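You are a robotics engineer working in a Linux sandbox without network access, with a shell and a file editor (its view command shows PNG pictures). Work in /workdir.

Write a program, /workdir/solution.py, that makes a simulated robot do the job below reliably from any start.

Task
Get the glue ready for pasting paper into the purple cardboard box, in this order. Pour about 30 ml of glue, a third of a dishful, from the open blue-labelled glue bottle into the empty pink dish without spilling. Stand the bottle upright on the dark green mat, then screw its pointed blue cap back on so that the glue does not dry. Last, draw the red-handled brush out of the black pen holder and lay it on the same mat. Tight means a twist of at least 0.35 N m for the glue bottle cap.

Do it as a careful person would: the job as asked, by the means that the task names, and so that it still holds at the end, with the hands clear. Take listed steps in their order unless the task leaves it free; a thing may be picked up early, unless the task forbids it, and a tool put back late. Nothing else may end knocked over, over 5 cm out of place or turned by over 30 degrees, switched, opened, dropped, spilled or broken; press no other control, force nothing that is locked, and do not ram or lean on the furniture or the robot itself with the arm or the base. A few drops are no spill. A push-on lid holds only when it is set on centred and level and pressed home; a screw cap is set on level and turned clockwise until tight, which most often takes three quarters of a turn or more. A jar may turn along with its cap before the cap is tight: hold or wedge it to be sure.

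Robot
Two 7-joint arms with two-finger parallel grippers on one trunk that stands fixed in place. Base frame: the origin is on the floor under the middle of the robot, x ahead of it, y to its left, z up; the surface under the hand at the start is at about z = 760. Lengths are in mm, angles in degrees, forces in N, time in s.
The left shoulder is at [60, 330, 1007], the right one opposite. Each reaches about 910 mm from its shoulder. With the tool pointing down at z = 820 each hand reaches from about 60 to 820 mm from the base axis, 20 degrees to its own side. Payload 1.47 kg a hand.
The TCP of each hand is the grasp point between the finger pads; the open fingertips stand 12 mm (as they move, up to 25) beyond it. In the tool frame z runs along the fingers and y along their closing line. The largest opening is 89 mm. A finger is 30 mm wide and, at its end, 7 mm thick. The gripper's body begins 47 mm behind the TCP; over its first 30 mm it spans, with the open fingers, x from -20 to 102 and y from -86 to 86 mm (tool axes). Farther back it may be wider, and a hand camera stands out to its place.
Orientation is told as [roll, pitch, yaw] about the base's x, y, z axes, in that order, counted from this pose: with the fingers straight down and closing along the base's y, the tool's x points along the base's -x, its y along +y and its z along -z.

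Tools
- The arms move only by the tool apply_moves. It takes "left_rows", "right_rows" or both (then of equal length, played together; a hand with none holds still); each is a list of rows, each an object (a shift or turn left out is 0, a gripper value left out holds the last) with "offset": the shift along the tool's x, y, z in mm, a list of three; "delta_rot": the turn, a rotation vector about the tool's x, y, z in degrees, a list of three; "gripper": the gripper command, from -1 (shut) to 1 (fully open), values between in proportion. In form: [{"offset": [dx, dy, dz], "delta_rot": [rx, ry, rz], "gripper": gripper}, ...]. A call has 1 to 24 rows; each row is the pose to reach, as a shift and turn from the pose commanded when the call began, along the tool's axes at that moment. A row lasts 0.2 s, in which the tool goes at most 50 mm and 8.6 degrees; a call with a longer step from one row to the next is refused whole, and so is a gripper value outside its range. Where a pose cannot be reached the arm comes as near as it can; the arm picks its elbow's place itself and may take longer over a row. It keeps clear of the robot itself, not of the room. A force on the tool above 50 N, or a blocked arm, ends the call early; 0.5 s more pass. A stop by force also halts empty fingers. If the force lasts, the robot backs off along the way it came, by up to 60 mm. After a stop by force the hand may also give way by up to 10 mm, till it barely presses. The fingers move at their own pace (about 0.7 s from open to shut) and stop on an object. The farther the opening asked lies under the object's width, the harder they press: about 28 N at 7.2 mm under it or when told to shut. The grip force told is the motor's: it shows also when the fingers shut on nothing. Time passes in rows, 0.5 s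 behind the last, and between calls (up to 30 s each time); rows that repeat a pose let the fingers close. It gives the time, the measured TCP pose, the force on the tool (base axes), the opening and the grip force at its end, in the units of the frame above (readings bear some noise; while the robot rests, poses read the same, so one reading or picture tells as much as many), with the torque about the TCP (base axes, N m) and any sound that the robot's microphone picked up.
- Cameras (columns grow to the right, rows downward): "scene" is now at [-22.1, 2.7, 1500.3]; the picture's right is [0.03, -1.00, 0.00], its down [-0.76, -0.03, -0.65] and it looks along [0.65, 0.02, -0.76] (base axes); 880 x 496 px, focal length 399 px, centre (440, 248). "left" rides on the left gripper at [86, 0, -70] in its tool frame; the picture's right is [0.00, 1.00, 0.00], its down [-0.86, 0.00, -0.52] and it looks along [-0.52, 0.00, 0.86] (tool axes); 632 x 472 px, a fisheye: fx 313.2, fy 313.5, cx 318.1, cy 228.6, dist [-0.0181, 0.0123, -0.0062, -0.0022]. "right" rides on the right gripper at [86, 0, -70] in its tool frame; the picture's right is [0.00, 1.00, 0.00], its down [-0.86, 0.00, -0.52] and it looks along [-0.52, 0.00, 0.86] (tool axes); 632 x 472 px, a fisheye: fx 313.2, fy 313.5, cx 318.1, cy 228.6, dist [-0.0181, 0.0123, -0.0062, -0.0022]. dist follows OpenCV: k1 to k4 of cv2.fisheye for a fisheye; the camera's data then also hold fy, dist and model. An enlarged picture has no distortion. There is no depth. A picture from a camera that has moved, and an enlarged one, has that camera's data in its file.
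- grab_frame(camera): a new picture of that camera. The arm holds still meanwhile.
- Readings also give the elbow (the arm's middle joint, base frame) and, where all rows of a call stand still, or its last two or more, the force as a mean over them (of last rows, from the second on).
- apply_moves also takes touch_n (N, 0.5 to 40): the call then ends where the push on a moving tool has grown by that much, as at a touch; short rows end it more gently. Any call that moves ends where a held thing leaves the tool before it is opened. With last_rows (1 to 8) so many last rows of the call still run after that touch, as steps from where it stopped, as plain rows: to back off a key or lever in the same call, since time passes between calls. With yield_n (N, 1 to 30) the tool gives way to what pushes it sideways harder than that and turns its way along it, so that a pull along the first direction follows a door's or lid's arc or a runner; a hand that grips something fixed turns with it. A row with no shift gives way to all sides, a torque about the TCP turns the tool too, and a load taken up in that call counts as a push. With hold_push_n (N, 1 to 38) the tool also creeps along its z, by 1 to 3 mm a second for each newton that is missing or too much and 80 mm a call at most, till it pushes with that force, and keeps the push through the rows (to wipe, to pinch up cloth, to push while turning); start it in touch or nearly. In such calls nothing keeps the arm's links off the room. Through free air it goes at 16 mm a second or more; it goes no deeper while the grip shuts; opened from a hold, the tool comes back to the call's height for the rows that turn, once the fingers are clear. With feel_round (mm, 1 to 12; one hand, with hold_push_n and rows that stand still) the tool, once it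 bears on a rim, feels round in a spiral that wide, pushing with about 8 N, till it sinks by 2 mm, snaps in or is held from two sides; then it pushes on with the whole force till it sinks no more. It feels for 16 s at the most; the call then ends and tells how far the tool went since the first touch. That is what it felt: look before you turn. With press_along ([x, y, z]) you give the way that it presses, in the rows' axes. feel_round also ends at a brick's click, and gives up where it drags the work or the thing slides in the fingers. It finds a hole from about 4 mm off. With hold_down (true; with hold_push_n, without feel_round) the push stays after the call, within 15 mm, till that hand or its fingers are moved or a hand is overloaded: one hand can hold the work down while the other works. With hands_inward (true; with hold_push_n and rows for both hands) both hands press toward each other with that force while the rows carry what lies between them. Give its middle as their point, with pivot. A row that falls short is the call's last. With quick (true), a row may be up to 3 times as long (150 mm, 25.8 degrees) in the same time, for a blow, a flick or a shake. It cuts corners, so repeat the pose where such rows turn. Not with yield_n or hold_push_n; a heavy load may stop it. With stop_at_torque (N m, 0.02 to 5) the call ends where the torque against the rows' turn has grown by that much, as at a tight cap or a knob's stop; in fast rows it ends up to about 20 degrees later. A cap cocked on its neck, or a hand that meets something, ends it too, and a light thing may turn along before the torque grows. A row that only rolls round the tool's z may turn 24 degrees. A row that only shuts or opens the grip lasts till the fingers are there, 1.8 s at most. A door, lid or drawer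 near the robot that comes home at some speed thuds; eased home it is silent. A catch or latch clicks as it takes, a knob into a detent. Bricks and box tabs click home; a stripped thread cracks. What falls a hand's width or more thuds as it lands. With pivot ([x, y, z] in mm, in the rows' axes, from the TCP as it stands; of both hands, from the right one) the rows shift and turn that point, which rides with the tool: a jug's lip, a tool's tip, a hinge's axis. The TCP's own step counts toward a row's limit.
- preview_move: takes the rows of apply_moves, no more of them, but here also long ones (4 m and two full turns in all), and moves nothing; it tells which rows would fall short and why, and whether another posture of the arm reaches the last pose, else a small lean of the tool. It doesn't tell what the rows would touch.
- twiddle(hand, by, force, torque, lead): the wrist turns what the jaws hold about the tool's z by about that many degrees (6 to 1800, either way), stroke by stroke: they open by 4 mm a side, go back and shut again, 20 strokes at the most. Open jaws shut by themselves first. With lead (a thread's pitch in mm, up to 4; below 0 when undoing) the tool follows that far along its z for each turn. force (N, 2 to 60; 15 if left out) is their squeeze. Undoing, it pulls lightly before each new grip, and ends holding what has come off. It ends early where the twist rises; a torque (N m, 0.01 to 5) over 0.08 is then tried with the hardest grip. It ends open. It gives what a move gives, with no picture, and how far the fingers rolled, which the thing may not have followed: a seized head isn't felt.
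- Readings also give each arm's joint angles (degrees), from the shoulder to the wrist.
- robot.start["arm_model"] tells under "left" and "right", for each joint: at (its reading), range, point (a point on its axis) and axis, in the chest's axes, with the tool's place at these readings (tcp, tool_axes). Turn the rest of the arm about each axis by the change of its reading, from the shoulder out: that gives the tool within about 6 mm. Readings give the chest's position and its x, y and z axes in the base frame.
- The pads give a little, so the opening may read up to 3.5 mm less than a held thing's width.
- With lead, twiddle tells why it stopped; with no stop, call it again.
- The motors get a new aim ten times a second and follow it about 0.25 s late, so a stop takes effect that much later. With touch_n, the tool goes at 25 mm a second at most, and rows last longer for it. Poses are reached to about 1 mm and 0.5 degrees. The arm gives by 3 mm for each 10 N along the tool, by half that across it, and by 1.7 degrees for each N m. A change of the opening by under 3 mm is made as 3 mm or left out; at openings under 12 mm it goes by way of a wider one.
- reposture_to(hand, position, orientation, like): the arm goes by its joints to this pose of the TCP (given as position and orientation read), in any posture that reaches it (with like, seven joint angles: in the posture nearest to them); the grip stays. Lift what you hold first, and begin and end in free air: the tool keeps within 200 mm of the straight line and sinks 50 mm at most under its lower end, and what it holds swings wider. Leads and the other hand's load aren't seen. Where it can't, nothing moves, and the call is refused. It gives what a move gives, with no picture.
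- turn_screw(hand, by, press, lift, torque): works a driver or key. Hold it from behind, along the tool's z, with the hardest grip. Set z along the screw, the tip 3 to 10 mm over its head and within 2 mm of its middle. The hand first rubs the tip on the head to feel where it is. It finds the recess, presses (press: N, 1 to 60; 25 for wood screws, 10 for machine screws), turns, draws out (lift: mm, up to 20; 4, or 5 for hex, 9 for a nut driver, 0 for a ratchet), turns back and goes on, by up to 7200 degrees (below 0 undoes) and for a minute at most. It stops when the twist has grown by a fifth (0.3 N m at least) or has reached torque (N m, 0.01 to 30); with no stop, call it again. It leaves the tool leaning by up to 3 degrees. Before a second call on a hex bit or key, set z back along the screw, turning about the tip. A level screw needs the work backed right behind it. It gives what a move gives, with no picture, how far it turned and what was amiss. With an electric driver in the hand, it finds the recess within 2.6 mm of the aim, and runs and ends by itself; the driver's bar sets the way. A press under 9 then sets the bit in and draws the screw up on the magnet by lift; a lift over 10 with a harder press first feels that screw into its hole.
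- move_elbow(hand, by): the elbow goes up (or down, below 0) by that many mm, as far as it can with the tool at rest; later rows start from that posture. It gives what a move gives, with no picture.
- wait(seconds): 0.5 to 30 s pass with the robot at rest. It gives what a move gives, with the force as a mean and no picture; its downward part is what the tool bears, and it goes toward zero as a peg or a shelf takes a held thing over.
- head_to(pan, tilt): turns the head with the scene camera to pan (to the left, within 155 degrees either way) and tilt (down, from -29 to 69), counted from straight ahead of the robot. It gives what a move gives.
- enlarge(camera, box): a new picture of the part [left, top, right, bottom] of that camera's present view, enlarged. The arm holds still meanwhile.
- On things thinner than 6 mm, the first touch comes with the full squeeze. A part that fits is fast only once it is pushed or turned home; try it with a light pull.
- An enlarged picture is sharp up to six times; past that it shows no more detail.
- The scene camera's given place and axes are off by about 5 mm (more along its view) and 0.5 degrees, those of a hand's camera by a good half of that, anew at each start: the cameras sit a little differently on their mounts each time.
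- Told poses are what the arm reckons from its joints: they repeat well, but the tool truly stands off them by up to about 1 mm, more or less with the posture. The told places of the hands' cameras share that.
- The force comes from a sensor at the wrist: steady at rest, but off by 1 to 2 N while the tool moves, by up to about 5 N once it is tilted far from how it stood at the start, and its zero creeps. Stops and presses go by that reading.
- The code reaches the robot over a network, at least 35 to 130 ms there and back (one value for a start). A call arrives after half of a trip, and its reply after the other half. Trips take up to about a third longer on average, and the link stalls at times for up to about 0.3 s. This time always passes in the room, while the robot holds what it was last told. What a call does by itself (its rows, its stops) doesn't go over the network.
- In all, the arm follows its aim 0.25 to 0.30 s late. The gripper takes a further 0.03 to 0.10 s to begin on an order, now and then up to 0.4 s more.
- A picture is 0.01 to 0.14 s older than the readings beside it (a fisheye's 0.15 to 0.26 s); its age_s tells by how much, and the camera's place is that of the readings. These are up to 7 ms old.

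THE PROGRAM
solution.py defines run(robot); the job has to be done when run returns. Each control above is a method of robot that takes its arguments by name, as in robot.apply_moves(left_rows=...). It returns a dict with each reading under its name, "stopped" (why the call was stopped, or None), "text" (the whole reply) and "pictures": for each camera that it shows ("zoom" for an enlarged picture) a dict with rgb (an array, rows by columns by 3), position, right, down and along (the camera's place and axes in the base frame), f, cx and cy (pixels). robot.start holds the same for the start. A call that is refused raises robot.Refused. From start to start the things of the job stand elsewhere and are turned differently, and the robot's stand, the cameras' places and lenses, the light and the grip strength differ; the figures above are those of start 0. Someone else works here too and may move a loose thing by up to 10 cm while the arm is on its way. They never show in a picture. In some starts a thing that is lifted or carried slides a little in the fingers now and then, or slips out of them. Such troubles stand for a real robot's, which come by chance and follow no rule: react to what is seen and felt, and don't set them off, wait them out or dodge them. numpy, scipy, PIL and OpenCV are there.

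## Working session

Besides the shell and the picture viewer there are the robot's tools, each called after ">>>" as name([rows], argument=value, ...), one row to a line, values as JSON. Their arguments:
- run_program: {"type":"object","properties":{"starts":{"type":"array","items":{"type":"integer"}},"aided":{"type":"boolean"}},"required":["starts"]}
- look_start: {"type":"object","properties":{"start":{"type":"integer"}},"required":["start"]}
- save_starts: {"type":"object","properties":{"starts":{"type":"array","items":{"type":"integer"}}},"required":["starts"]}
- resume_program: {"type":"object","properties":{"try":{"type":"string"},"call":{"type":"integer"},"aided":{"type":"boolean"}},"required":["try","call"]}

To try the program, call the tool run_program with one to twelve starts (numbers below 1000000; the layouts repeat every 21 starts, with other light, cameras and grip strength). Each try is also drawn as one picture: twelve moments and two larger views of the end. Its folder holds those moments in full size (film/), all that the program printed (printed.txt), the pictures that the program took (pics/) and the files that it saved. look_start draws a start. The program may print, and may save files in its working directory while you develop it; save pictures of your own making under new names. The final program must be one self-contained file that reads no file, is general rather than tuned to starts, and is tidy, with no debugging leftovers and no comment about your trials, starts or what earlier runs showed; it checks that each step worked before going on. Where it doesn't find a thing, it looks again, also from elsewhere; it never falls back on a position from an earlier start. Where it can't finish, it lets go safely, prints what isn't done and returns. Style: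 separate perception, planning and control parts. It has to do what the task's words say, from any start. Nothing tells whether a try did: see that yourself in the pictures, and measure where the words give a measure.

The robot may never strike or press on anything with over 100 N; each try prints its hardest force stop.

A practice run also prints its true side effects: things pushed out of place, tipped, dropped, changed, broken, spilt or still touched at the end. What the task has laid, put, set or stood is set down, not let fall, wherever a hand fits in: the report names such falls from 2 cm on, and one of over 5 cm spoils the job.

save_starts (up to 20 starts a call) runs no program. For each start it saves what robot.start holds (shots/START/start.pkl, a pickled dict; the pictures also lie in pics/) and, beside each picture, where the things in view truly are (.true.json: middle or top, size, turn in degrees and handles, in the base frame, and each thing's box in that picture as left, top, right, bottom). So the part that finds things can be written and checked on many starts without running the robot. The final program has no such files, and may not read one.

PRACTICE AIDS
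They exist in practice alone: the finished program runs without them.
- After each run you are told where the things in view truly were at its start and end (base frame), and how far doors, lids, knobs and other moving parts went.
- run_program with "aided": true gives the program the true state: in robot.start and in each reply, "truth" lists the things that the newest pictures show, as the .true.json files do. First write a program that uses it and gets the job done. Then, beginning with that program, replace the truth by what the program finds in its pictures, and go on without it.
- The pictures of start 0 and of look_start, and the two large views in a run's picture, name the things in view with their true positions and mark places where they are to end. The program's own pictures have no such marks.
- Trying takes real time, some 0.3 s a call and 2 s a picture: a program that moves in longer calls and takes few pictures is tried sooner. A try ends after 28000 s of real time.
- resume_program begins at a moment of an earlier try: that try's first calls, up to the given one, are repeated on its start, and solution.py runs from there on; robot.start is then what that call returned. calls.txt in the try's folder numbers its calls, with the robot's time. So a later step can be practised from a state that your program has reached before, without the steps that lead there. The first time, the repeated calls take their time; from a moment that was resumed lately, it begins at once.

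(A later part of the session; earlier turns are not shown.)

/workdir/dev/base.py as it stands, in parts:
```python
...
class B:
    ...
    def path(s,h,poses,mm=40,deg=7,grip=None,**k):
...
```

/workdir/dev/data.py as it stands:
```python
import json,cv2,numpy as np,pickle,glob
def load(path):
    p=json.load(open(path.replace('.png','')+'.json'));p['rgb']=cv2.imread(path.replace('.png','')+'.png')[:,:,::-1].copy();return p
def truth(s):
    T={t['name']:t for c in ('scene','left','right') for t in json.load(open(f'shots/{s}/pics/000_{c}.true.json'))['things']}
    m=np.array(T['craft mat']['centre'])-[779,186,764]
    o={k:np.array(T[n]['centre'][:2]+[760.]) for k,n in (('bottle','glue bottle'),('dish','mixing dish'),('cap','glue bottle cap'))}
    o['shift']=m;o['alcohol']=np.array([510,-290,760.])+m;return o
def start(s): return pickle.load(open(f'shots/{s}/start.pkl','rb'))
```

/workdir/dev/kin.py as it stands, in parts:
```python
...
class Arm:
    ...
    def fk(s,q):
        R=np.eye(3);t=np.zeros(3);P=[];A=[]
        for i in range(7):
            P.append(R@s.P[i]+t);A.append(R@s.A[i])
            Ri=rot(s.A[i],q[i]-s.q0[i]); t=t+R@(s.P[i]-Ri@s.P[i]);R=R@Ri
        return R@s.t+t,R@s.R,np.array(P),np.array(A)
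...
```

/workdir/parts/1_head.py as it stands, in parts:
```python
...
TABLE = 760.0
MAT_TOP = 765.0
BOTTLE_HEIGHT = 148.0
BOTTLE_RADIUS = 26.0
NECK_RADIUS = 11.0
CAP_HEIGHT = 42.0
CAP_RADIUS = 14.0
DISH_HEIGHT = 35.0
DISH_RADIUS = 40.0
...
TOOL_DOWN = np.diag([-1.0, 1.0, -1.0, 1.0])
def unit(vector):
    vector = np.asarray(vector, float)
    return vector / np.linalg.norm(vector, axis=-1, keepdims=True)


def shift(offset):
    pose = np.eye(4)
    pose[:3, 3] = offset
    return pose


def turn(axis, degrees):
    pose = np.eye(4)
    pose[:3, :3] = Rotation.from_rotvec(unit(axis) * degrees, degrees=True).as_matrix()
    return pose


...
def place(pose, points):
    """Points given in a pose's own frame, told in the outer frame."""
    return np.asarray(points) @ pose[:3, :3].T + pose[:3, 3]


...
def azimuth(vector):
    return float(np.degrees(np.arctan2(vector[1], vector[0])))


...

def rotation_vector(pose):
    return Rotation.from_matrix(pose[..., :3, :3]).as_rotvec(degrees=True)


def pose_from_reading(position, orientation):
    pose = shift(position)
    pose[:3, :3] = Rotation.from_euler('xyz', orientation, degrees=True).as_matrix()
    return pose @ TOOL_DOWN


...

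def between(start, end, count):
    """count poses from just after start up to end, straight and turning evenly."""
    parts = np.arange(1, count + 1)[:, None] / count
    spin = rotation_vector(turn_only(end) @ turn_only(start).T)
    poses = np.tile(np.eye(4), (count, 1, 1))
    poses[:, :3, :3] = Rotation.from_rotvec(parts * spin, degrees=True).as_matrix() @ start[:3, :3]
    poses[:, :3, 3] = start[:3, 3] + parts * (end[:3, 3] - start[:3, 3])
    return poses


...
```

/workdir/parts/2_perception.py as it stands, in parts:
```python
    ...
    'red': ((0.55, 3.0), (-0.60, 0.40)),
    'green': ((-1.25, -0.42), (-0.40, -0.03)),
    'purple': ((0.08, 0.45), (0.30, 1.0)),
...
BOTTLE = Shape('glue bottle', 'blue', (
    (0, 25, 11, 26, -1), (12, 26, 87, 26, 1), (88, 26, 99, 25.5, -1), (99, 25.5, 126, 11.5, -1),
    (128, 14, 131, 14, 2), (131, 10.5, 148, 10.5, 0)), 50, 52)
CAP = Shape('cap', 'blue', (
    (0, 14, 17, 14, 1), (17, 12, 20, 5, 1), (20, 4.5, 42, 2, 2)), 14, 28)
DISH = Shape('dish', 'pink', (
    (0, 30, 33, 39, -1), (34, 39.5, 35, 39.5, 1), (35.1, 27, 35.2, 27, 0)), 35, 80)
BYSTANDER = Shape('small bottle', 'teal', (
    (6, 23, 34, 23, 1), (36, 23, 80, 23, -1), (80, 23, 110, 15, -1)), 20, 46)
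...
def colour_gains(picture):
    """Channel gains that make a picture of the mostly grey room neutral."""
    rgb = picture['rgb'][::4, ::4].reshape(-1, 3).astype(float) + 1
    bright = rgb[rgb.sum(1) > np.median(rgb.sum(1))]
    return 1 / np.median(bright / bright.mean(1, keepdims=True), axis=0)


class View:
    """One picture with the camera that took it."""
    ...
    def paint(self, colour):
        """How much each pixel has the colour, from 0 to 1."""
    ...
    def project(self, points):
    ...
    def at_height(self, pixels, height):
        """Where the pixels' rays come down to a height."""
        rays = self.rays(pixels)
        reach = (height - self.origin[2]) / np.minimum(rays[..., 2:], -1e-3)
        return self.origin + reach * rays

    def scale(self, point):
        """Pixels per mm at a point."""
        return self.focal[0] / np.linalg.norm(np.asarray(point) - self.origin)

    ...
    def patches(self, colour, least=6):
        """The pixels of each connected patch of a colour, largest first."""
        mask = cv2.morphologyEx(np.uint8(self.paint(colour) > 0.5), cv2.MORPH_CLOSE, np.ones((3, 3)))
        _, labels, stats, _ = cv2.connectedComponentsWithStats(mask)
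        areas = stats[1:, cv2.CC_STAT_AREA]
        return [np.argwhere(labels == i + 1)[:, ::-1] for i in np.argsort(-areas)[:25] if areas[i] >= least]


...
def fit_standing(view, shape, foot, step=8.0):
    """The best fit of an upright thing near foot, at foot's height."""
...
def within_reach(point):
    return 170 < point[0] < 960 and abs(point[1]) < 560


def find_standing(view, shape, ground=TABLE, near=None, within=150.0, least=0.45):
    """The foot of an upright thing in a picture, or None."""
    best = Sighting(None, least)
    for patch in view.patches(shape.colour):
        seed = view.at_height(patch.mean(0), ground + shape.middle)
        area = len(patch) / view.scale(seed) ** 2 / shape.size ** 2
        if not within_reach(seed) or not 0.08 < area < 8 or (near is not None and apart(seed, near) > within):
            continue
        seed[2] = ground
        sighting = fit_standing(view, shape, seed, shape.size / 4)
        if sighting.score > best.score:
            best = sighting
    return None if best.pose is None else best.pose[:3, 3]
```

```bash
cd /workdir && python3 - <<'E'
import sys;sys.path.insert(0,'dev')
from data import *
np.set_printoptions(precision=1,suppress=True,linewidth=200)
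st=start(0);m=st['arm_model']['right'];print(np.array(m['point']),m['range'],m['tcp'],st['chest axes'],list(st.keys()))
E
ls runs/010_start0/pics/*.png | tail -22 | xargs -n1 basename | tr '\n' ' '; ls runs/010_start0/film runs/008_start0/film | head -30; tail -5 runs/010_start0/printed.txt | cut -c1-400
```

```text
[[  60.  -330.     0. ]
 [  60.  -330.     0. ]
 [   0.5 -429.3  269.2]
 [  39.6 -400.2  288.6]
 [ 310.8 -182.2  336.6]
 [ 310.8 -182.2  336.6]
 [ 368.5 -132.8  239.6]] [[-175.0, 175.0], [-116.0, 118.0], [-175.0, 175.0], [-3.0, 181.0], [-175.0, 175.0], [-95.0, 178.0], [-175.0, 175.0]] [368.5, -132.8, 89.8] [[1.0, -0.0002, 0.0], [0.0002, 1.0, 0.0], [0.0, 0.0, 1.0]] ['stopped', 'text', 'clock', 'left_position', 'left_orientation', 'left_ft_force', 'left_wrist_torque', 'left_opening', 'left_finger_force', 'left_joint angles', 'left_elbow', 'right_position', 'right_orientation', 'right_ft_force', 'right_wrist_torque', 'right_opening', 'right_finger_force', 'right_joint angles', 'right_elbow', 'chest position', 'chest axes', 'head pan, tilt', 'pictures', 'arm_model']
088_left.png 089_zoom.png 091_left.png 092_zoom.png 100_left.png 101_zoom.png 103_left.png 104_zoom.png 109_right.png 112_right.png 115_left.png 116_zoom.png 118_left.png 119_zoom.png 120_scene.png 121_zoom.png runs/008_start0/film:
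00_0s.png
01_13s.png
02_25s.png
03_39s.png
04_53s.png
05_73s.png
06_99s.png
07_126s.png
08_151s.png
09_172s.png
10_183s.png
11_220s.png

runs/010_start0/film:
00_0s.png
01_14s.png
02_25s.png
03_35s.png
04_46s.png
05_60s.png
06_80s.png
07_92s.png
08_104s.png
09_116s.png
10_133s.png
11_135s.png
22  t 126.5 right [605.3, 8.7, 833.2] [0.2, -55.2, 34.8] F [-0.4, -2.4, -0.8] T [0.25, -0.13, 0.2] open 88.4 0.0 q [49.9, 39.7, -26.9, 123.6, -23.2, -40.1, -151.2] stop None []
25  t 130.3 right [678.4, 59.6, 832.8] [0.1, -55.1, 34.8] F [-0.1, -2.5, -1.2] T [0.3, -0.14, 0.23] open 51.2 27.5 q [41.4, 48.6, -19.4, 100.9, -29.9, -28.0, -144.8] stop None []
27  t 132.8 left [678.3, 61.5, 984.2] [-0.1, -11.9, -25.1] F [0.3, 0.0, 0.3] T [-0.03, 0.05, 0.0] open 27.1 27.8 q [-13.8, 46.6, 61.9, 71.9, -44.1, 72.3, -160.5] stop None []
30  t 134.4 left [678.1, 62.6, 951.9] [-0.1, -11.9, -25.0] F [0.0, 0.3, 0.4] T [-0.04, 0.01, -0.01] open 27.1 28.6 q [-15.0, 47.7, 60.9, 76.1, -45.3, 68.0, -159.2] stop None []
off [ 2.5 -0.  29.8] 787.7
```

```bash
cd /workdir && cat > dev/t4.py <<'E'
import sys,time;sys.path.insert(0,'dev')
from data import *
from kin import Arm as KA
exec(open('parts/1_head.py').read()+open('parts/2_perception.py').read())
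def balls(w):
    f=[(0,s*y,z,r) for s in(1,-1) for y,z,r in((w/2+4,9,12),(w/2+7,-10,15),(w/2+17,-36,17),(w/4+36,-62,20),(18,-105,38))]
    return np.array(f+[(0,0,-70,26),(0,0,-145,42),(0,0,-185,44),(-42,0,-88,20),(88,0,-76,24),(55,0,-100,14)])
L=pickle.load(open('runs/010_start0/log.pkl','rb'));r=[x[2] for x in L if 'left_position' in x[2]][-1]
st=start(0);ims=[]
for f in('runs/010_start0/pics/120_scene','runs/010_start0/pics/121_zoom','runs/010_start0/pics/118_left'):
    p=load(f);v=View(p,[1.3]*3);a=np.clip(v.rgb,0,255)[...,::-1].astype(np.uint8).copy()
    for h in(('left','right') if 'left' not in f else ('right',)):
        T=pose_from_reading(r[h+'_position'],r[h+'_orientation']);b=balls(r[h+'_opening']);C=list(zip(place(T,b[:,:3]),b[:,3]))
        t,R,P,A=KA(st,h).fk(np.array(r[h+'_joint angles']))
        C+=[(P[1]+(P[2]-P[1])*k,60) for k in(0,.33,.67,1)]+[(P[3]+(P[5]-P[3])*k,52) for k in(0,.25,.5,.75,1)]+[(T[:3,3]-T[:3,2]*235,50)]
        for c,rad in C:
            d=(c-v.origin)@v.axes[2] if v.fisheye is None else np.linalg.norm(c-v.origin)
            cv2.circle(a,tuple(v.project(c).astype(int).tolist()),int(abs(rad*v.focal[0]/d)),(0,255,255) if h=='left' else (0,0,255),1)
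    ims.append(cv2.copyMakeBorder(a,0,496-a.shape[0],0,880-a.shape[1],0))
cv2.imwrite('view/a.png',np.vstack([np.hstack(ims[:2]),np.hstack([ims[2],ims[2]*0])]))
E
python3 dev/t4.py
```

```text
(no output)
```

View /workdir/view/a.png

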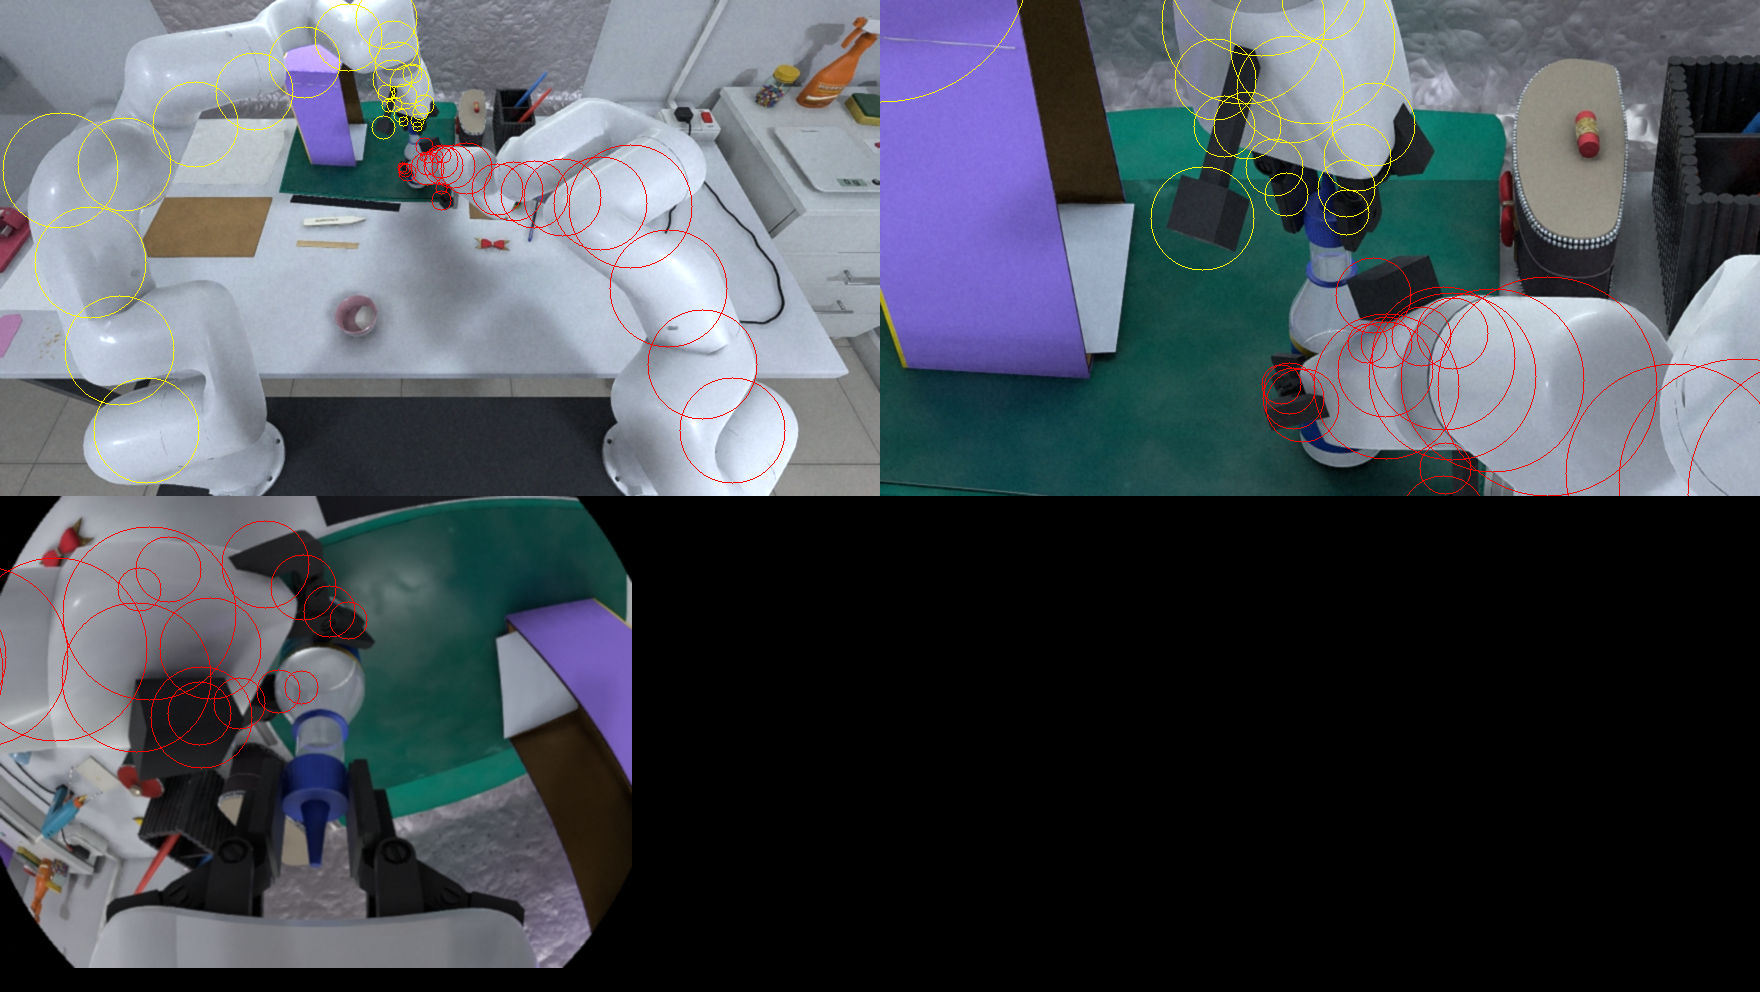

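```bash
cd /workdir && python3 - <<'E'
s=open('parts/1_head.py').read()
a=s.index('def between(');
s=s[:a]+'''def turn_between(start, end):
    """The rotation vector, in the outer frame, that turns start into end."""
    change = end[..., :3, :3] @ np.swapaxes(start[..., :3, :3], -1, -2)
    return Rotation.from_matrix(change).as_rotvec(degrees=True)


def blend(start, end, part):
    """The pose (or poses) a part of the way from start to end, going straight and turning evenly."""
    pose = start + part * (end - start)
    spin = Rotation.from_rotvec(part * turn_between(start, end), degrees=True)
    pose[..., :3, :3] = spin.as_matrix() @ start[..., :3, :3]
    return pose


def steps_between(start, end, step, step_angle):
    length = np.linalg.norm(end[..., :3, 3] - start[..., :3, 3], axis=-1).max()
    angle = np.linalg.norm(turn_between(start, end), axis=-1).max()
    return max(1, int(np.ceil(max(length / step, angle / step_angle))))


def subdivide(start, corners, step, step_angle):
    """The way from start through corners, in steps no longer than step and step_angle."""
    poses = []
    for corner in corners:
        count = steps_between(start, corner, step, step_angle)
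        poses += [blend(start, corner, i / count) for i in range(1, count + 1)]
        start = corner
    return poses
'''
s=s.replace('''def rotation_vector(pose):
    return Rotation.from_matrix(pose[..., :3, :3]).as_rotvec(degrees=True)


''','')
open('parts/1_head.py','w').write(s)
s=open('parts/2_perception.py').read()
s=s.replace("'green': ((-1.25, -0.42), (-0.40, -0.03)),","'green': ((-4.0, -0.42), (-0.50, 0.0)),")
a=s.index('def find_standing(')
s=s[:a]+'''def candidates(view, shape, ground=TABLE):
    """Sightings of what might be the thing standing on the ground, the likeliest first."""
    sightings = []
    for patch in view.patches(shape.colour):
        seed = view.at_height(patch.mean(0), ground + shape.middle)
        area = len(patch) / view.scale(seed) ** 2 / shape.size ** 2
        if within_reach(seed) and 0.08 < area < 8:
            sightings.append(fit_standing(view, shape, np.append(seed[:2], ground), shape.size / 4))
    return sorted(sightings, key=lambda sighting: -sighting.score)


def flat_points(view, colour, height):
    """The largest patch of a colour within reach, laid out at a height; it may be empty."""
    for patch in view.patches(colour, least=200):
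        points = view.at_height(patch, height)
        if within_reach(points[np.argmin(points[:, 0])]):
            return points
    return np.zeros((0, 3))


def find_mat(view):
    """The pose of the mat's near right corner, with x pointing away from the robot, or None."""
    points = flat_points(view, 'green', MAT_TOP)
    if len(points) == 0:
        return None
    front = points[points[:, 0] < points[:, 0].min() + 220]
    _, sides, heading = cv2.minAreaRect(np.float32(front[:, :2]))
    if min(sides) < 150:
        return None
    mat = turn(Z, (heading + 45) % 90 - 45)
    low = np.percentile(place(mat.T, front), 0.3, axis=0)
    return mat @ shift([low[0], low[1], MAT_TOP])


def find_mat_edge(view, mat):
    """How far the mat's near edge lies beyond where it was thought to be, or None."""
    pixels = np.argwhere(view.paint('green') > 0.5)[:, ::-1]
    points = place(np.linalg.inv(mat), view.at_height(pixels, MAT_TOP))
    points = points[(np.abs(points[:, 0]) < 50) & (np.abs(points[:, 1] - 150) < 130)]
    if len(points) < 300:
        return None
    edge = float(np.percentile(points[:, 0], 1))
    return edge if abs(edge) < 30 else None


def find_box_front(view):
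    """The two ends of the foot of the purple box's near face, or None."""
    points = flat_points(view, 'purple', MAT_TOP)
    if len(points) == 0:
        return None
    foot = points[points[:, 0] < points[:, 0].min() + 30]
    return np.array([[foot[:, 0].min(), y] for y in (foot[:, 1].min(), foot[:, 1].max())])
'''
open('parts/2_perception.py','w').write(s)
E
cat > parts/3_planning.py <<'E'


# ======================================================================== planning

GRIP_HEIGHT = 72.0      # where the bottle is taken for pouring
STEADY_HEIGHT = 55.0    # where it is held while the cap goes on
CARRY_HEIGHT = 58.0     # of the bottle's foot above the table
LOOK_TILT = 55.0        # too little for glue to run, and the hand's camera sees the dish
MOST_TILT = 104.0
POUR_ROLL = 50.0        # the hand's place round the bottle, from straight above it
CAP_LEAN = 15.0         # a leaning hand reaches farther
CAP_GRIP = 30.0         # from the cap's foot to the TCP, along the tool
STROKE = 60.0           # of the cap between two grips
BRUSH_GRIP = 40.0       # from the end of the handle
BOTTLE_SPOT = np.array([52.0, 130.0, 0.0])    # on the mat, from its near right corner
BRUSH_SPOT = np.array([152.0, 88.0, 0.0])

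Block = namedtuple('Block', 'x y half_x half_y radius top')


def post(foot, radius, height):
    return Block(foot[0], foot[1], 0, 0, radius, foot[2] + height)


def slab(x_from, x_to, y_from, y_to, top):
    return Block((x_from + x_to) / 2, (y_from + y_to) / 2, (x_to - x_from) / 2, (y_to - y_from) / 2, 0, top)


class Scene:
    """What has been seen on the table, and the room that it takes."""

    def __init__(self):
        self.mat = None
        self.box_front = None
        self.bystanders = []
        self.feet = {}

    def blocks(self, leave_out=()):
        x, y = self.mat[:2, 3]
        blocks = [slab(150, 3000, -3000, 3000, TABLE - 4),
                  slab(-200, 110, -250, 250, 1700),               # the robot's trunk
                  slab(x + 340, 3000, -3000, 3000, 3000),         # the wall behind the mat
                  slab(x - 35, 3000, -3000, y - 35, TABLE + 45),  # craft things beside the mat,
                  slab(x - 40, 3000, -3000, y - 120, TABLE + 75),  # the taller the farther off
                  slab(x + 150, 3000, -3000, y - 10, TABLE + 112)]
        if self.box_front is not None:
            (front, right), (_, left) = self.box_front
            blocks.append(slab(front - 10, front + 190, right - 15, left + 15, TABLE + 285))
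        blocks += [post(foot, 32, 118) for foot in self.bystanders]
        sizes = {BOTTLE.name: (BOTTLE_RADIUS + 4, BOTTLE_HEIGHT + 32), CAP.name: (CAP_RADIUS, CAP_HEIGHT),
                 DISH.name: (DISH_RADIUS, DISH_HEIGHT)}
        return blocks + [post(foot, *sizes[name]) for name, foot in self.feet.items() if name not in leave_out]


def gripper_balls(opening):
    """Balls (x, y, z, radius in the tool's frame) that cover the gripper and its camera."""
    half = opening / 2
    sides = ((half + 4, 9, 12), (half + 7, -10, 15), (half + 17, -36, 17), (half / 2 + 36, -62, 20), (14, -105, 36))
    middle = [(0, 0, -70, 26), (0, 0, -145, 42), (0, 0, -185, 44), (0, 0, -235, 50),
              (-42, 0, -90, 24), (88, 0, -76, 24), (55, 0, -105, 14)]
    return np.array([(0, sign * y, z, radius) for sign in (1, -1) for y, z, radius in sides] + middle, float)


def load_balls(hold, heights, radii):
    """Balls along the axis of a thing whose pose in the tool's frame is hold."""
    return np.column_stack([place(hold, np.outer(heights, Z)), radii])


def bottle_balls(hold):
    return load_balls(hold, (22, 50, 80, 108, 138), (32, 28, 28, 22, 13))


def clearance(centres, radii, blocks, others):
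    """The least gap between each set of balls and the blocks or the other balls."""
    gap = np.full(len(centres), np.inf)
    for block in blocks:
        across = np.abs(centres[..., :2] - block[:2]) - block[2:4]
        side = np.linalg.norm(np.maximum(across, 0), axis=-1) + np.minimum(across.max(-1), 0) - block.radius
        above = centres[..., 2] - block.top
        outside = np.hypot(np.maximum(side, 0), np.maximum(above, 0)) + np.minimum(np.maximum(side, above), 0)
        gap = np.minimum(gap, (outside - radii).min(1))
    for *centre, radius in others:
        gap = np.minimum(gap, (np.linalg.norm(centres - centre, axis=-1) - radii).min(1) - radius)
    return gap


class Arm:
    """The kinematics of one arm, worked for many postures at once."""

    def __init__(self, model, chest):
        self.rest = np.array(model['at'], float)
        self.low, self.high = np.array(model['range'], float).T
        self.points = place(chest, model['point'])
        self.axes = unit(model['axis']) @ chest[:3, :3].T
        tool = shift(model['tcp'])
        tool[:3, :3] = np.array(model['tool_axes']).T
        self.tool = chest @ tool

    def forward(self, postures):
        """The tool's pose, and a point on and the direction of each joint's axis."""
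        frame = np.tile(np.eye(4), (len(postures), 1, 1))
        points, axes = np.zeros((2, len(postures), 7, 3))
        for i, (point, axis) in enumerate(zip(self.points, self.axes)):
            points[:, i] = frame[:, :3, :3] @ point + frame[:, :3, 3]
            axes[:, i] = frame[:, :3, :3] @ axis
            spin = Rotation.from_rotvec(np.outer(postures[:, i] - self.rest[i], axis), degrees=True)
            frame[:, :3, :3] = frame[:, :3, :3] @ spin.as_matrix()
            frame[:, :3, 3] = points[:, i] - frame[:, :3, :3] @ point
        return frame @ self.tool, points, axes

    def solve(self, postures, goals, rounds):
        """The nearest postures that reach the goals, what they miss by, and how nimble they are."""
        for done in range(rounds + 1):
            tool, points, axes = self.forward(postures)
            miss = np.hstack([(goals[..., :3, 3] - tool[:, :3, 3]) / 300, np.radians(turn_between(tool, goals))])
            jacobian = np.dstack([np.cross(axes, tool[:, None, :3, 3] - points) / 300, axes])
            square = np.swapaxes(jacobian, 1, 2) @ jacobian
            if done < rounds:
                change = np.degrees(jacobian @ np.linalg.solve(square + 1e-4 * np.eye(6), miss[..., None]))[..., 0]
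                change /= np.maximum(1, np.abs(change).max(1, keepdims=True) / 25)
                postures = np.clip(postures + change, self.low, self.high)
        return postures, 300 * np.linalg.norm(miss, axis=1), np.sqrt(np.abs(np.linalg.eigvalsh(square)[:, 0]))

    def balls(self, postures, tool_balls):
        """Centres and radii of balls that cover the arm from the elbow on, with those in the tool."""
        tool, points, axes = self.forward(postures)
        wrist, elbow = points[:, 5], points[:, 3]
        back = axes[:, 4] * np.sum((elbow - wrist) * axes[:, 4], axis=1, keepdims=True)
        links = [elbow, wrist + 40 * axes[:, 5], wrist - 40 * axes[:, 5]]
        links += [wrist + part * back for part in (0.22, 0.44, 0.66, 0.88)]
        hand = tool_balls[:, :3] @ np.swapaxes(tool[:, :3, :3], 1, 2) + tool[:, None, :3, 3]
        return np.hstack([np.stack(links, axis=1), hand]), np.append([72, 48, 48, 66, 62, 58, 58], tool_balls[:, 3])

    def body(self, posture, opening):
        """The balls of one posture, as an obstacle for the other arm."""
        centres, radii = self.balls(np.array([posture], float), gripper_balls(opening))
        return np.column_stack([centres[0], radii])


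Obstacles = namedtuple('Obstacles', 'blocks balls')
Plan = namedtuple('Plan', 'merit first last choices')


class Ways:
    """A bundle of alternative ways for one arm, which grows stage by stage and keeps its best.

    A way's room is the least of its margins to obstacles, joint limits and singular postures,
    each as a share of what is ample; its travel is the joints' turning in degrees.
    """

    KEPT = 120

    def __init__(self, arm, postures, poses):
        self.arm = arm
        self.first = self.postures = np.array(postures, float)
        self.poses = np.array(poses, float)
        self.room = np.ones(len(self.first))
        self.travel = np.zeros(len(self.first))
        self.choices = [()] * len(self.first)

    @classmethod
    def leaping(cls, arm, posture, options, goal, tool_balls, obstacles):
        """Ways that begin by moving the joints from a posture to any that reaches goal(option)."""
        seeds = np.random.default_rng(0).uniform(0.6 * arm.low, 0.75 * arm.high, (30, 7))
        seeds[:, :4] = 0.3 * seeds[:, :4] + 0.7 * arm.rest[:4]
        goals = np.repeat([goal(option) for option in options], len(seeds), axis=0)
        postures, miss, _ = arm.solve(np.tile(seeds, (len(options), 1)), goals, 24)
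        ways = cls(arm, postures, goals)
        ways.choices = [(option,) for option in options for _ in seeds]
        ways._take(np.flatnonzero(miss < 1))
        for part in np.linspace(0.125, 1, 8):
            ways._check(posture + part * (ways.postures - posture), tool_balls, obstacles, limits=part == 1)
        ways.travel += 0.5 * np.abs(ways.postures - posture).sum(1)
        ways._take(np.flatnonzero(ways.room > 0))
        return ways

    def _take(self, index):
        for name in ('first', 'postures', 'poses', 'room', 'travel'):
            setattr(self, name, getattr(self, name)[index])
        self.choices = [self.choices[i] for i in index]

    def _check(self, postures, tool_balls, obstacles, limits=True):
        if len(postures) == 0:
            return
        gap = clearance(*self.arm.balls(postures, tool_balls), *obstacles)
        self.room = np.minimum(self.room, (gap / 25 + 0.2) * np.where(gap > 0, 1, np.inf) - 1e-9)
        if limits:
            margin = np.minimum(postures - self.arm.low, self.arm.high - postures).min(1)
            self.room = np.minimum(self.room, (margin - 5) / 20)

    def merits(self):
        return self.room - self.travel / 2500

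    def branch(self, options):
        """Go on from the best ways of each choice so far with each of the options."""
        counts, ranks = {}, np.zeros(len(self.choices))
        for i in np.argsort(-self.merits()):
            ranks[i] = counts[self.choices[i]] = counts.get(self.choices[i], 0) + 1
        self._take(np.repeat(np.argsort(0.15 * ranks - self.merits())[:self.KEPT], len(options)))
        self.choices = [choice + (option,) for choice, option in zip(self.choices, itertools.cycle(options))]
        return self

    def go(self, corners, tool_balls, obstacles):
        """Follow the poses corners(*choices) as the robot would, and drop the ways that fail."""
        known = {choice: corners(*choice) for choice in set(self.choices)}
        for leg in range(len(next(iter(known.values()), ()))):
            if not self.choices:
                break
            goals = np.array([known[choice][leg] for choice in self.choices])
            count = steps_between(self.poses, goals, 70, 20)
            for i in range(1, count + 1):
                postures, miss, nimble = self.arm.solve(self.postures, blend(self.poses, goals, i / count), 3)
                self.travel += np.abs(postures - self.postures).sum(1)
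                self.room = np.minimum(self.room, np.where(miss < 3, (nimble - 0.05) / 0.1, -1))
                self._check(postures, tool_balls, obstacles)
                self.postures = postures
            self.poses = goals
            self._take(np.flatnonzero(self.room > 0))
        return self

    def best(self):
        if not self.choices:
            return None
        i = int(np.argmax(self.merits()))
        return Plan(self.merits()[i], self.first[i], self.postures[i], self.choices[i])


def aim(point, heading, lean, roll=0.0):
    """The tool at a point, leaning from straight down toward a heading; roll 180 puts the camera on top."""
    return shift(point) @ turn(Z, heading) @ turn(Y, -lean) @ TOOL_DOWN @ turn(Z, roll)


def raised(pose, height):
    return shift(height * Z) @ pose


def drawn_back(pose, distance):
    """The pose moved level, against the way that the fingers point."""
    return shift(-distance * unit(pose[:3, 2] * [1, 1, 0])) @ pose


def bottle_grip(foot, heading):
    return aim(foot + GRIP_HEIGHT * Z, heading, 65, 180) @ shift(-3 * Z)


def bottle_approach(foot, heading):
    """Poses from which to look at the bottle, far and near, and the pose that takes it."""
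    grip = bottle_grip(foot, heading)
    return [raised(drawn_back(grip, 120), 170), drawn_back(grip, 95), grip]


NOMINAL_HOLD = np.linalg.inv(bottle_grip(np.zeros(3), 0))


def pouring(dish, style, tilt, hold, lip_height=None):
    """The tool's pose with the bottle's lip over the dish; style is the pour's heading and side."""
    heading, side = style
    if lip_height is None:
        drop = BOTTLE_HEIGHT * np.cos(np.radians(tilt)) + 15 * np.sin(np.radians(tilt))
        lip_height = max(DISH_HEIGHT + 37, drop + 42)
    bottle = (shift(dish + lip_height * Z) @ turn(Z, heading) @ shift(-3 * X) @ turn(Y, tilt)
              @ shift([-NECK_RADIUS, 0, -BOTTLE_HEIGHT]) @ turn(Z, side * POUR_ROLL))
    return bottle @ np.linalg.inv(hold)


def upright_over(dish, style, hold):
    return pouring(dish, style, 0, hold, BOTTLE_HEIGHT + CARRY_HEIGHT)


def looking_over(dish, style, hold):
    return pouring(dish, style, LOOK_TILT, hold, 165)


def tipping(dish, style, tilt, hold):
    """The way from the look at the dish to a tilt."""
    return [pouring(dish, style, between, hold) for between in np.linspace(LOOK_TILT + 5, tilt, 5)]


def bottle_landing(spot, heading, hold):
    """Poses that bring the bottle before the spot, over it and onto it."""
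    down = shift(spot) @ turn(Z, heading) @ np.linalg.inv(hold)
    over = raised(down, CARRY_HEIGHT - 5)
    return [drawn_back(over, 70), over, down]


def backing_off(grip):
    return [drawn_back(grip, 90), raised(drawn_back(grip, 120), 170)]


POUR_STYLES = list(itertools.product(range(-180, 180, 20), (1, -1)))
LANDING_HEADINGS = range(-60, 61, 15)


def add_pour(ways, scene, hold, others):
    """Extend ways that hold the bottle by pouring into the dish and coming upright again."""
    dish, held = scene.feet[DISH.name], np.vstack([gripper_balls(52), bottle_balls(hold)])

    def corners(*choices):
        style = choices[-1]
        ends = [upright_over(dish, style, hold), looking_over(dish, style, hold)]
        return ends + [pouring(dish, style, tilt, hold) for tilt in (65, 83, MOST_TILT)] + ends[::-1]

    return ways.branch(POUR_STYLES).go(corners, held, Obstacles(scene.blocks([BOTTLE.name]), others))


def add_landing(ways, scene, hold, others):
    """Extend ways that hold the bottle by standing it on the mat and backing off."""
    spot, blocks = place(scene.mat, BOTTLE_SPOT), scene.blocks([BOTTLE.name])
    ways.branch(LANDING_HEADINGS).go(lambda *choices: bottle_landing(spot, choices[-1], hold)[:2],
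                                     np.vstack([gripper_balls(52), bottle_balls(hold)]), Obstacles(blocks, others))
    return ways.go(lambda *choices: [down := bottle_landing(spot, choices[-1], hold)[2], *backing_off(down)],
                   gripper_balls(89), Obstacles(blocks, others))


def ways_to_bottle(arm, posture, scene, others):
    """Ways to look at the bottle, take it from the side and lift it."""
    foot, empty = scene.feet[BOTTLE.name], gripper_balls(89)
    around, without = Obstacles(scene.blocks(), others), Obstacles(scene.blocks([BOTTLE.name]), others)
    ways = Ways.leaping(arm, posture, range(-180, 180, 15), lambda heading: bottle_approach(foot, heading)[0],
                        empty, around)
    ways.go(lambda heading: bottle_approach(foot, heading)[1:], empty, without)
    return ways.go(lambda heading: [raised(bottle_grip(foot, heading), CARRY_HEIGHT)], gripper_balls(52), without)
E
cat > dev/t5.py <<'E'
import sys,time;sys.path.insert(0,'dev')
from data import *
exec(''.join(open(f).read() for f in sorted(glob.glob('parts/[123]*.py'))))
np.set_printoptions(precision=0,suppress=True,linewidth=200)
PARK=np.array([52,-63,-38,120,-36,113,-163.])
def setup(s):
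    T=truth(s);st=start(s);sc=load(f'ov/{s}/scene');v=View(sc,colour_gains(sc));S=Scene()
    S.mat=find_mat(v);S.box_front=find_box_front(v);S.bystanders=[c.pose[:3,3] for c in candidates(v,BYSTANDER) if c.score>.1]
    S.feet={BOTTLE.name:T['bottle'],DISH.name:T['dish'],CAP.name:T['cap']}
    chest=shift(st['chest position']);chest[:3,:3]=np.array(st['chest axes']).T
    return S,{h:Arm(st['arm_model'][h],chest) for h in('left','right')},T
if __name__=='__main__':
  for s in map(int,sys.argv[1:]):
    S,A,T=setup(s);print(s,S.mat[:2,3]-T['shift'][:2],round(azimuth(S.mat[:,0]),1),(S.box_front-T['shift'][:2]).ravel(),[b[:2]-T['shift'][:2] for b in S.bystanders],'bottle',T['bottle'][:2],'dish',T['dish'][:2])
    for h,o in(('left','right'),('right','left')):
        t=time.time();oth=A[o].body(PARK,89)
        w=ways_to_bottle(A[h],PARK,S,oth);n1=len(w.choices);add_pour(w,S,NOMINAL_HOLD,oth);n2=len(w.choices);add_landing(w,S,NOMINAL_HOLD,oth);p=w.best()
        print('   ',h,n1,n2,len(w.choices),p and (round(p.merit,2),round(w.room[np.argmax(w.merits())],2),p.first,p.last,p.choices),'%.1fs'%(time.time()-t))
E
python3 dev/t5.py 0 2 3
```

```text
0 [620. -36.] 0.1 [746. 221. 746. 340.] [array([ 824., -495.]), array([ 507., -293.]), array([731., 283.]), array([ 634., -503.])] bottle [530.  39.] dish [304. 167.]
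    left 88 368 398 (np.float64(0.24), np.float64(0.72), array([118., -80., -85., 102., -17.,  69., -77.]), array([100., -63., -89., 131., -17.,  15., -56.]), (-105, (-100, -1), -60)) 6.8s
    right 53 12 16 (np.float64(-0.26), np.float64(0.35), array([ 106.,  -48.,  -87.,  133., -140.,   -7.,   82.]), array([ 136.,  -48.,  -90.,  124., -130.,   39.,   94.]), (60, (20, 1), 30)) 3.0s
2 [623. -27.] -0.1 [753. 231. 753. 349.] [array([736., 287.]), array([ 512., -285.])] bottle [ 344. -155.] dish [240. 110.]
    left 22 29 80 (np.float64(0.08), np.float64(0.72), array([123., -84., -83., 138., -40.,  33., -45.]), array([114., -60., -94., 128., -35.,   5., -34.]), (-105, (-80, -1), -60)) 1.8s
    right 65 54 66 (np.float64(-0.01), np.float64(0.62), array([ -29.,   35.,   36.,   84.,   21.,  118., -136.]), array([ -44.,   11.,   59.,  122.,   87.,   35., -119.]), (150, (120, 1), 60)) 3.6s
3 [623. -32.] 0.1 [752. 226. 752. 344.] [array([735., 288.]), array([ 505., -287.])] bottle [ 298. -124.] dish [338.   7.]
    left 29 74 198 (np.float64(0.15), np.float64(0.72), array([115., -94., -81., 147., -52.,  40., -36.]), array([115., -68., -93., 125., -57.,  10., -17.]), (-105, (-40, -1), -60)) 2.8s
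    right 105 296 259 (np.float64(0.09), np.float64(0.72), array([ 123.,  -56.,  -98.,  100.,    2.,  105., -111.]), array([118., -42., -86., 140.,  23., -21., -64.]), (150, (-160, -1), 45)) 6.9s
```

```bash
cd /workdir && cat > dev/t6.py <<'E'
import sys;sys.path.insert(0,'dev')
from t5 import *
def trace(arm,q,corners,tb,obs,every=1):
    q=np.array([q]);p=arm.forward(q)[0][0]
    for k,c in enumerate(corners):
        worst=(1e9,);nm=9;mm=999
        for P in subdivide(p,[c],40,7):
            q,miss,nim=arm.solve(q,P[None],3);C,R=arm.balls(q,tb);nm=min(nm,nim[0]);mm=min(mm,np.minimum(q-arm.low,arm.high-q).min())
            for bi,b in enumerate(obs.blocks):
                for j in range(len(R)):
                    g=clearance(C[:,j:j+1],R[j:j+1],[b],[])[0]
                    if g<worst[0]: worst=(round(g),'block',bi,'ball',j)
            g=clearance(C,R,[],obs.balls)[0]
            if g<worst[0]: worst=(round(g),'other')
        p=c;print('   leg',k,q[0],'nimble %.2f'%nm,'margin %.0f'%mm,'miss %.1f'%miss[0],worst)
    return q[0]
if __name__=='__main__':
  for s,h,o in((0,'left','right'),(0,'right','left')):
    S,A,T=setup(s);oth=A[o].body(PARK,89)
    w=ways_to_bottle(A[h],PARK,S,oth);add_pour(w,S,NOMINAL_HOLD,oth);add_landing(w,S,NOMINAL_HOLD,oth);p=w.best();print(p)
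    hd,st,lh=p.choices;obs=Obstacles(S.blocks([BOTTLE.name]),oth);d=T['dish'];H=NOMINAL_HOLD
    q=trace(A[h],p.first,bottle_approach(T['bottle'],hd),gripper_balls(89),obs)
    q=trace(A[h],q,[raised(bottle_grip(T['bottle'],hd),58),upright_over(d,st,H),looking_over(d,st,H)]+[pouring(d,st,t,H) for t in(65,83,104)]+[looking_over(d,st,H),upright_over(d,st,H)]+bottle_landing(place(S.mat,BOTTLE_SPOT),lh,H),np.vstack([gripper_balls(52),bottle_balls(H)]),obs)
E
python3 dev/t6.py
```

```text
Plan(merit=np.float64(0.23970615530698414), first=array([118., -80., -85., 102., -17.,  69., -77.]), last=array([100., -63., -89., 131., -17.,  15., -56.]), choices=(-105, (-100, -1), -60))
   leg 0 [118. -80. -85. 102. -17.  69. -77.] nimble 0.37 margin 36 miss 0.0 (83, 'block', 6, 'ball', 20)
   leg 1 [ 120.  -90. -101.  106.  -26.   58.  -86.] nimble 0.38 margin 26 miss 0.0 (53, 'block', 0, 'ball', 21)
   leg 2 [ 128.  -90. -102.  111.  -29.   45.  -81.] nimble 0.39 margin 26 miss 0.0 (53, 'block', 0, 'ball', 21)
   leg 0 [127. -86. -96. 112. -26.  48. -76.] nimble 0.40 margin 28 miss 0.0 (23, 'block', 0, 'ball', 24)
   leg 1 [108. -86. -92. 127. -23.  93. -96.] nimble 0.41 margin 29 miss 0.0 (13, 'block', 11, 'ball', 24)
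   leg 2 [119. -57. -89. 123. -29. 104. -69.] nimble 0.43 margin 34 miss 0.0 (13, 'block', 11, 'ball', 24)
   leg 3 [126. -54. -96. 124. -33. 103. -64.] nimble 0.42 margin 49 miss 0.0 (34, 'block', 11, 'ball', 12)
   leg 4 [ 139.  -50. -105.  121.  -36.  106.  -52.] nimble 0.40 margin 36 miss 0.0 (24, 'block', 11, 'ball', 27)
   leg 5 [ 155.  -47. -114.  114.  -34.  116.  -38.] nimble 0.40 margin 20 miss 0.0 (27, 'block', 11, 'ball', 27)
   leg 6 [119. -55. -89. 123. -28. 103. -70.] nimble 0.38 margin 25 miss 0.0 (44, 'block', 11, 'ball', 27)
   leg 7 [108. -84. -93. 127. -22.  92. -98.] nimble 0.44 margin 32 miss 0.0 (13, 'block', 11, 'ball', 24)
   leg 8 [ 116.  -71. -106.  127.  -27.    2.  -57.] nimble 0.36 margin 32 miss 0.0 (13, 'block', 11, 'ball', 24)
   leg 9 [ 130.  -70. -109.  117.  -25.   -1.  -54.] nimble 0.36 margin 45 miss 0.0 (43, 'block', 6, 'ball', 15)
   leg 10 [ 132.  -76. -114.  116.  -27.   -4.  -58.] nimble 0.34 margin 40 miss 0.0 (-1, 'block', 0, 'ball', 24)
Plan(merit=np.float64(-0.26451933404423217), first=array([ 106.,  -48.,  -87.,  133., -140.,   -7.,   82.]), last=array([ 136.,  -48.,  -90.,  124., -130.,   39.,   94.]), choices=(60, (20, 1), 30))
   leg 0 [ 106.  -48.  -87.  133. -140.   -7.   82.] nimble 0.29 margin 35 miss 0.0 (149, 'block', 8, 'ball', 1)
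   leg 1 [ 120.  -78. -109.  131. -163.   10.   74.] nimble 0.30 margin 12 miss 0.0 (16, 'block', 8, 'ball', 1)
   leg 2 [ 138.  -80. -109.  117. -158.   13.   74.] nimble 0.33 margin 13 miss 0.0 (5, 'block', 8, 'ball', 1)
   leg 0 [ 137.  -71. -105.  119. -150.   11.   75.] nimble 0.30 margin 21 miss 0.0 (23, 'block', 0, 'ball', 24)
   leg 1 [ 153.  -75.  -97.  141. -155.   40.   85.] nimble 0.31 margin 20 miss 0.0 (13, 'block', 11, 'ball', 24)
   leg 2 [152. -71. -93. 137. -73.  31.  56.] nimble 0.24 margin 23 miss 0.0 (13, 'block', 11, 'ball', 24)
   leg 3 [154. -77. -98. 134. -67.  33.  52.] nimble 0.32 margin 21 miss 0.0 (34, 'block', 11, 'ball', 7)
   leg 4 [156. -86. -99. 127. -53.  42.  47.] nimble 0.36 margin 19 miss 0.0 (24, 'block', 11, 'ball', 27)
   leg 5 [158. -93. -96. 117. -36.  55.  49.] nimble 0.41 margin 17 miss 0.0 (28, 'block', 11, 'ball', 27)
   leg 6 [152. -70. -94. 137. -73.  30.  56.] nimble 0.30 margin 18 miss 0.0 (44, 'block', 11, 'ball', 27)
   leg 7 [ 154.  -68.  -97.  140. -157.   37.   93.] nimble 0.20 margin 18 miss 0.0 (13, 'block', 11, 'ball', 24)
   leg 8 [ 149.  -69. -103.  116. -150.   46.   94.] nimble 0.37 margin 18 miss 0.0 (13, 'block', 11, 'ball', 24)
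   leg 9 [ 160.  -73. -106.   98. -147.   41.   88.] nimble 0.35 margin 15 miss 0.0 (52, 'block', 0, 'ball', 24)
   leg 10 [ 161.  -79. -109.   96. -154.   41.   92.] nimble 0.35 margin 14 miss 0.0 (-1, 'block', 0, 'ball', 24)
```

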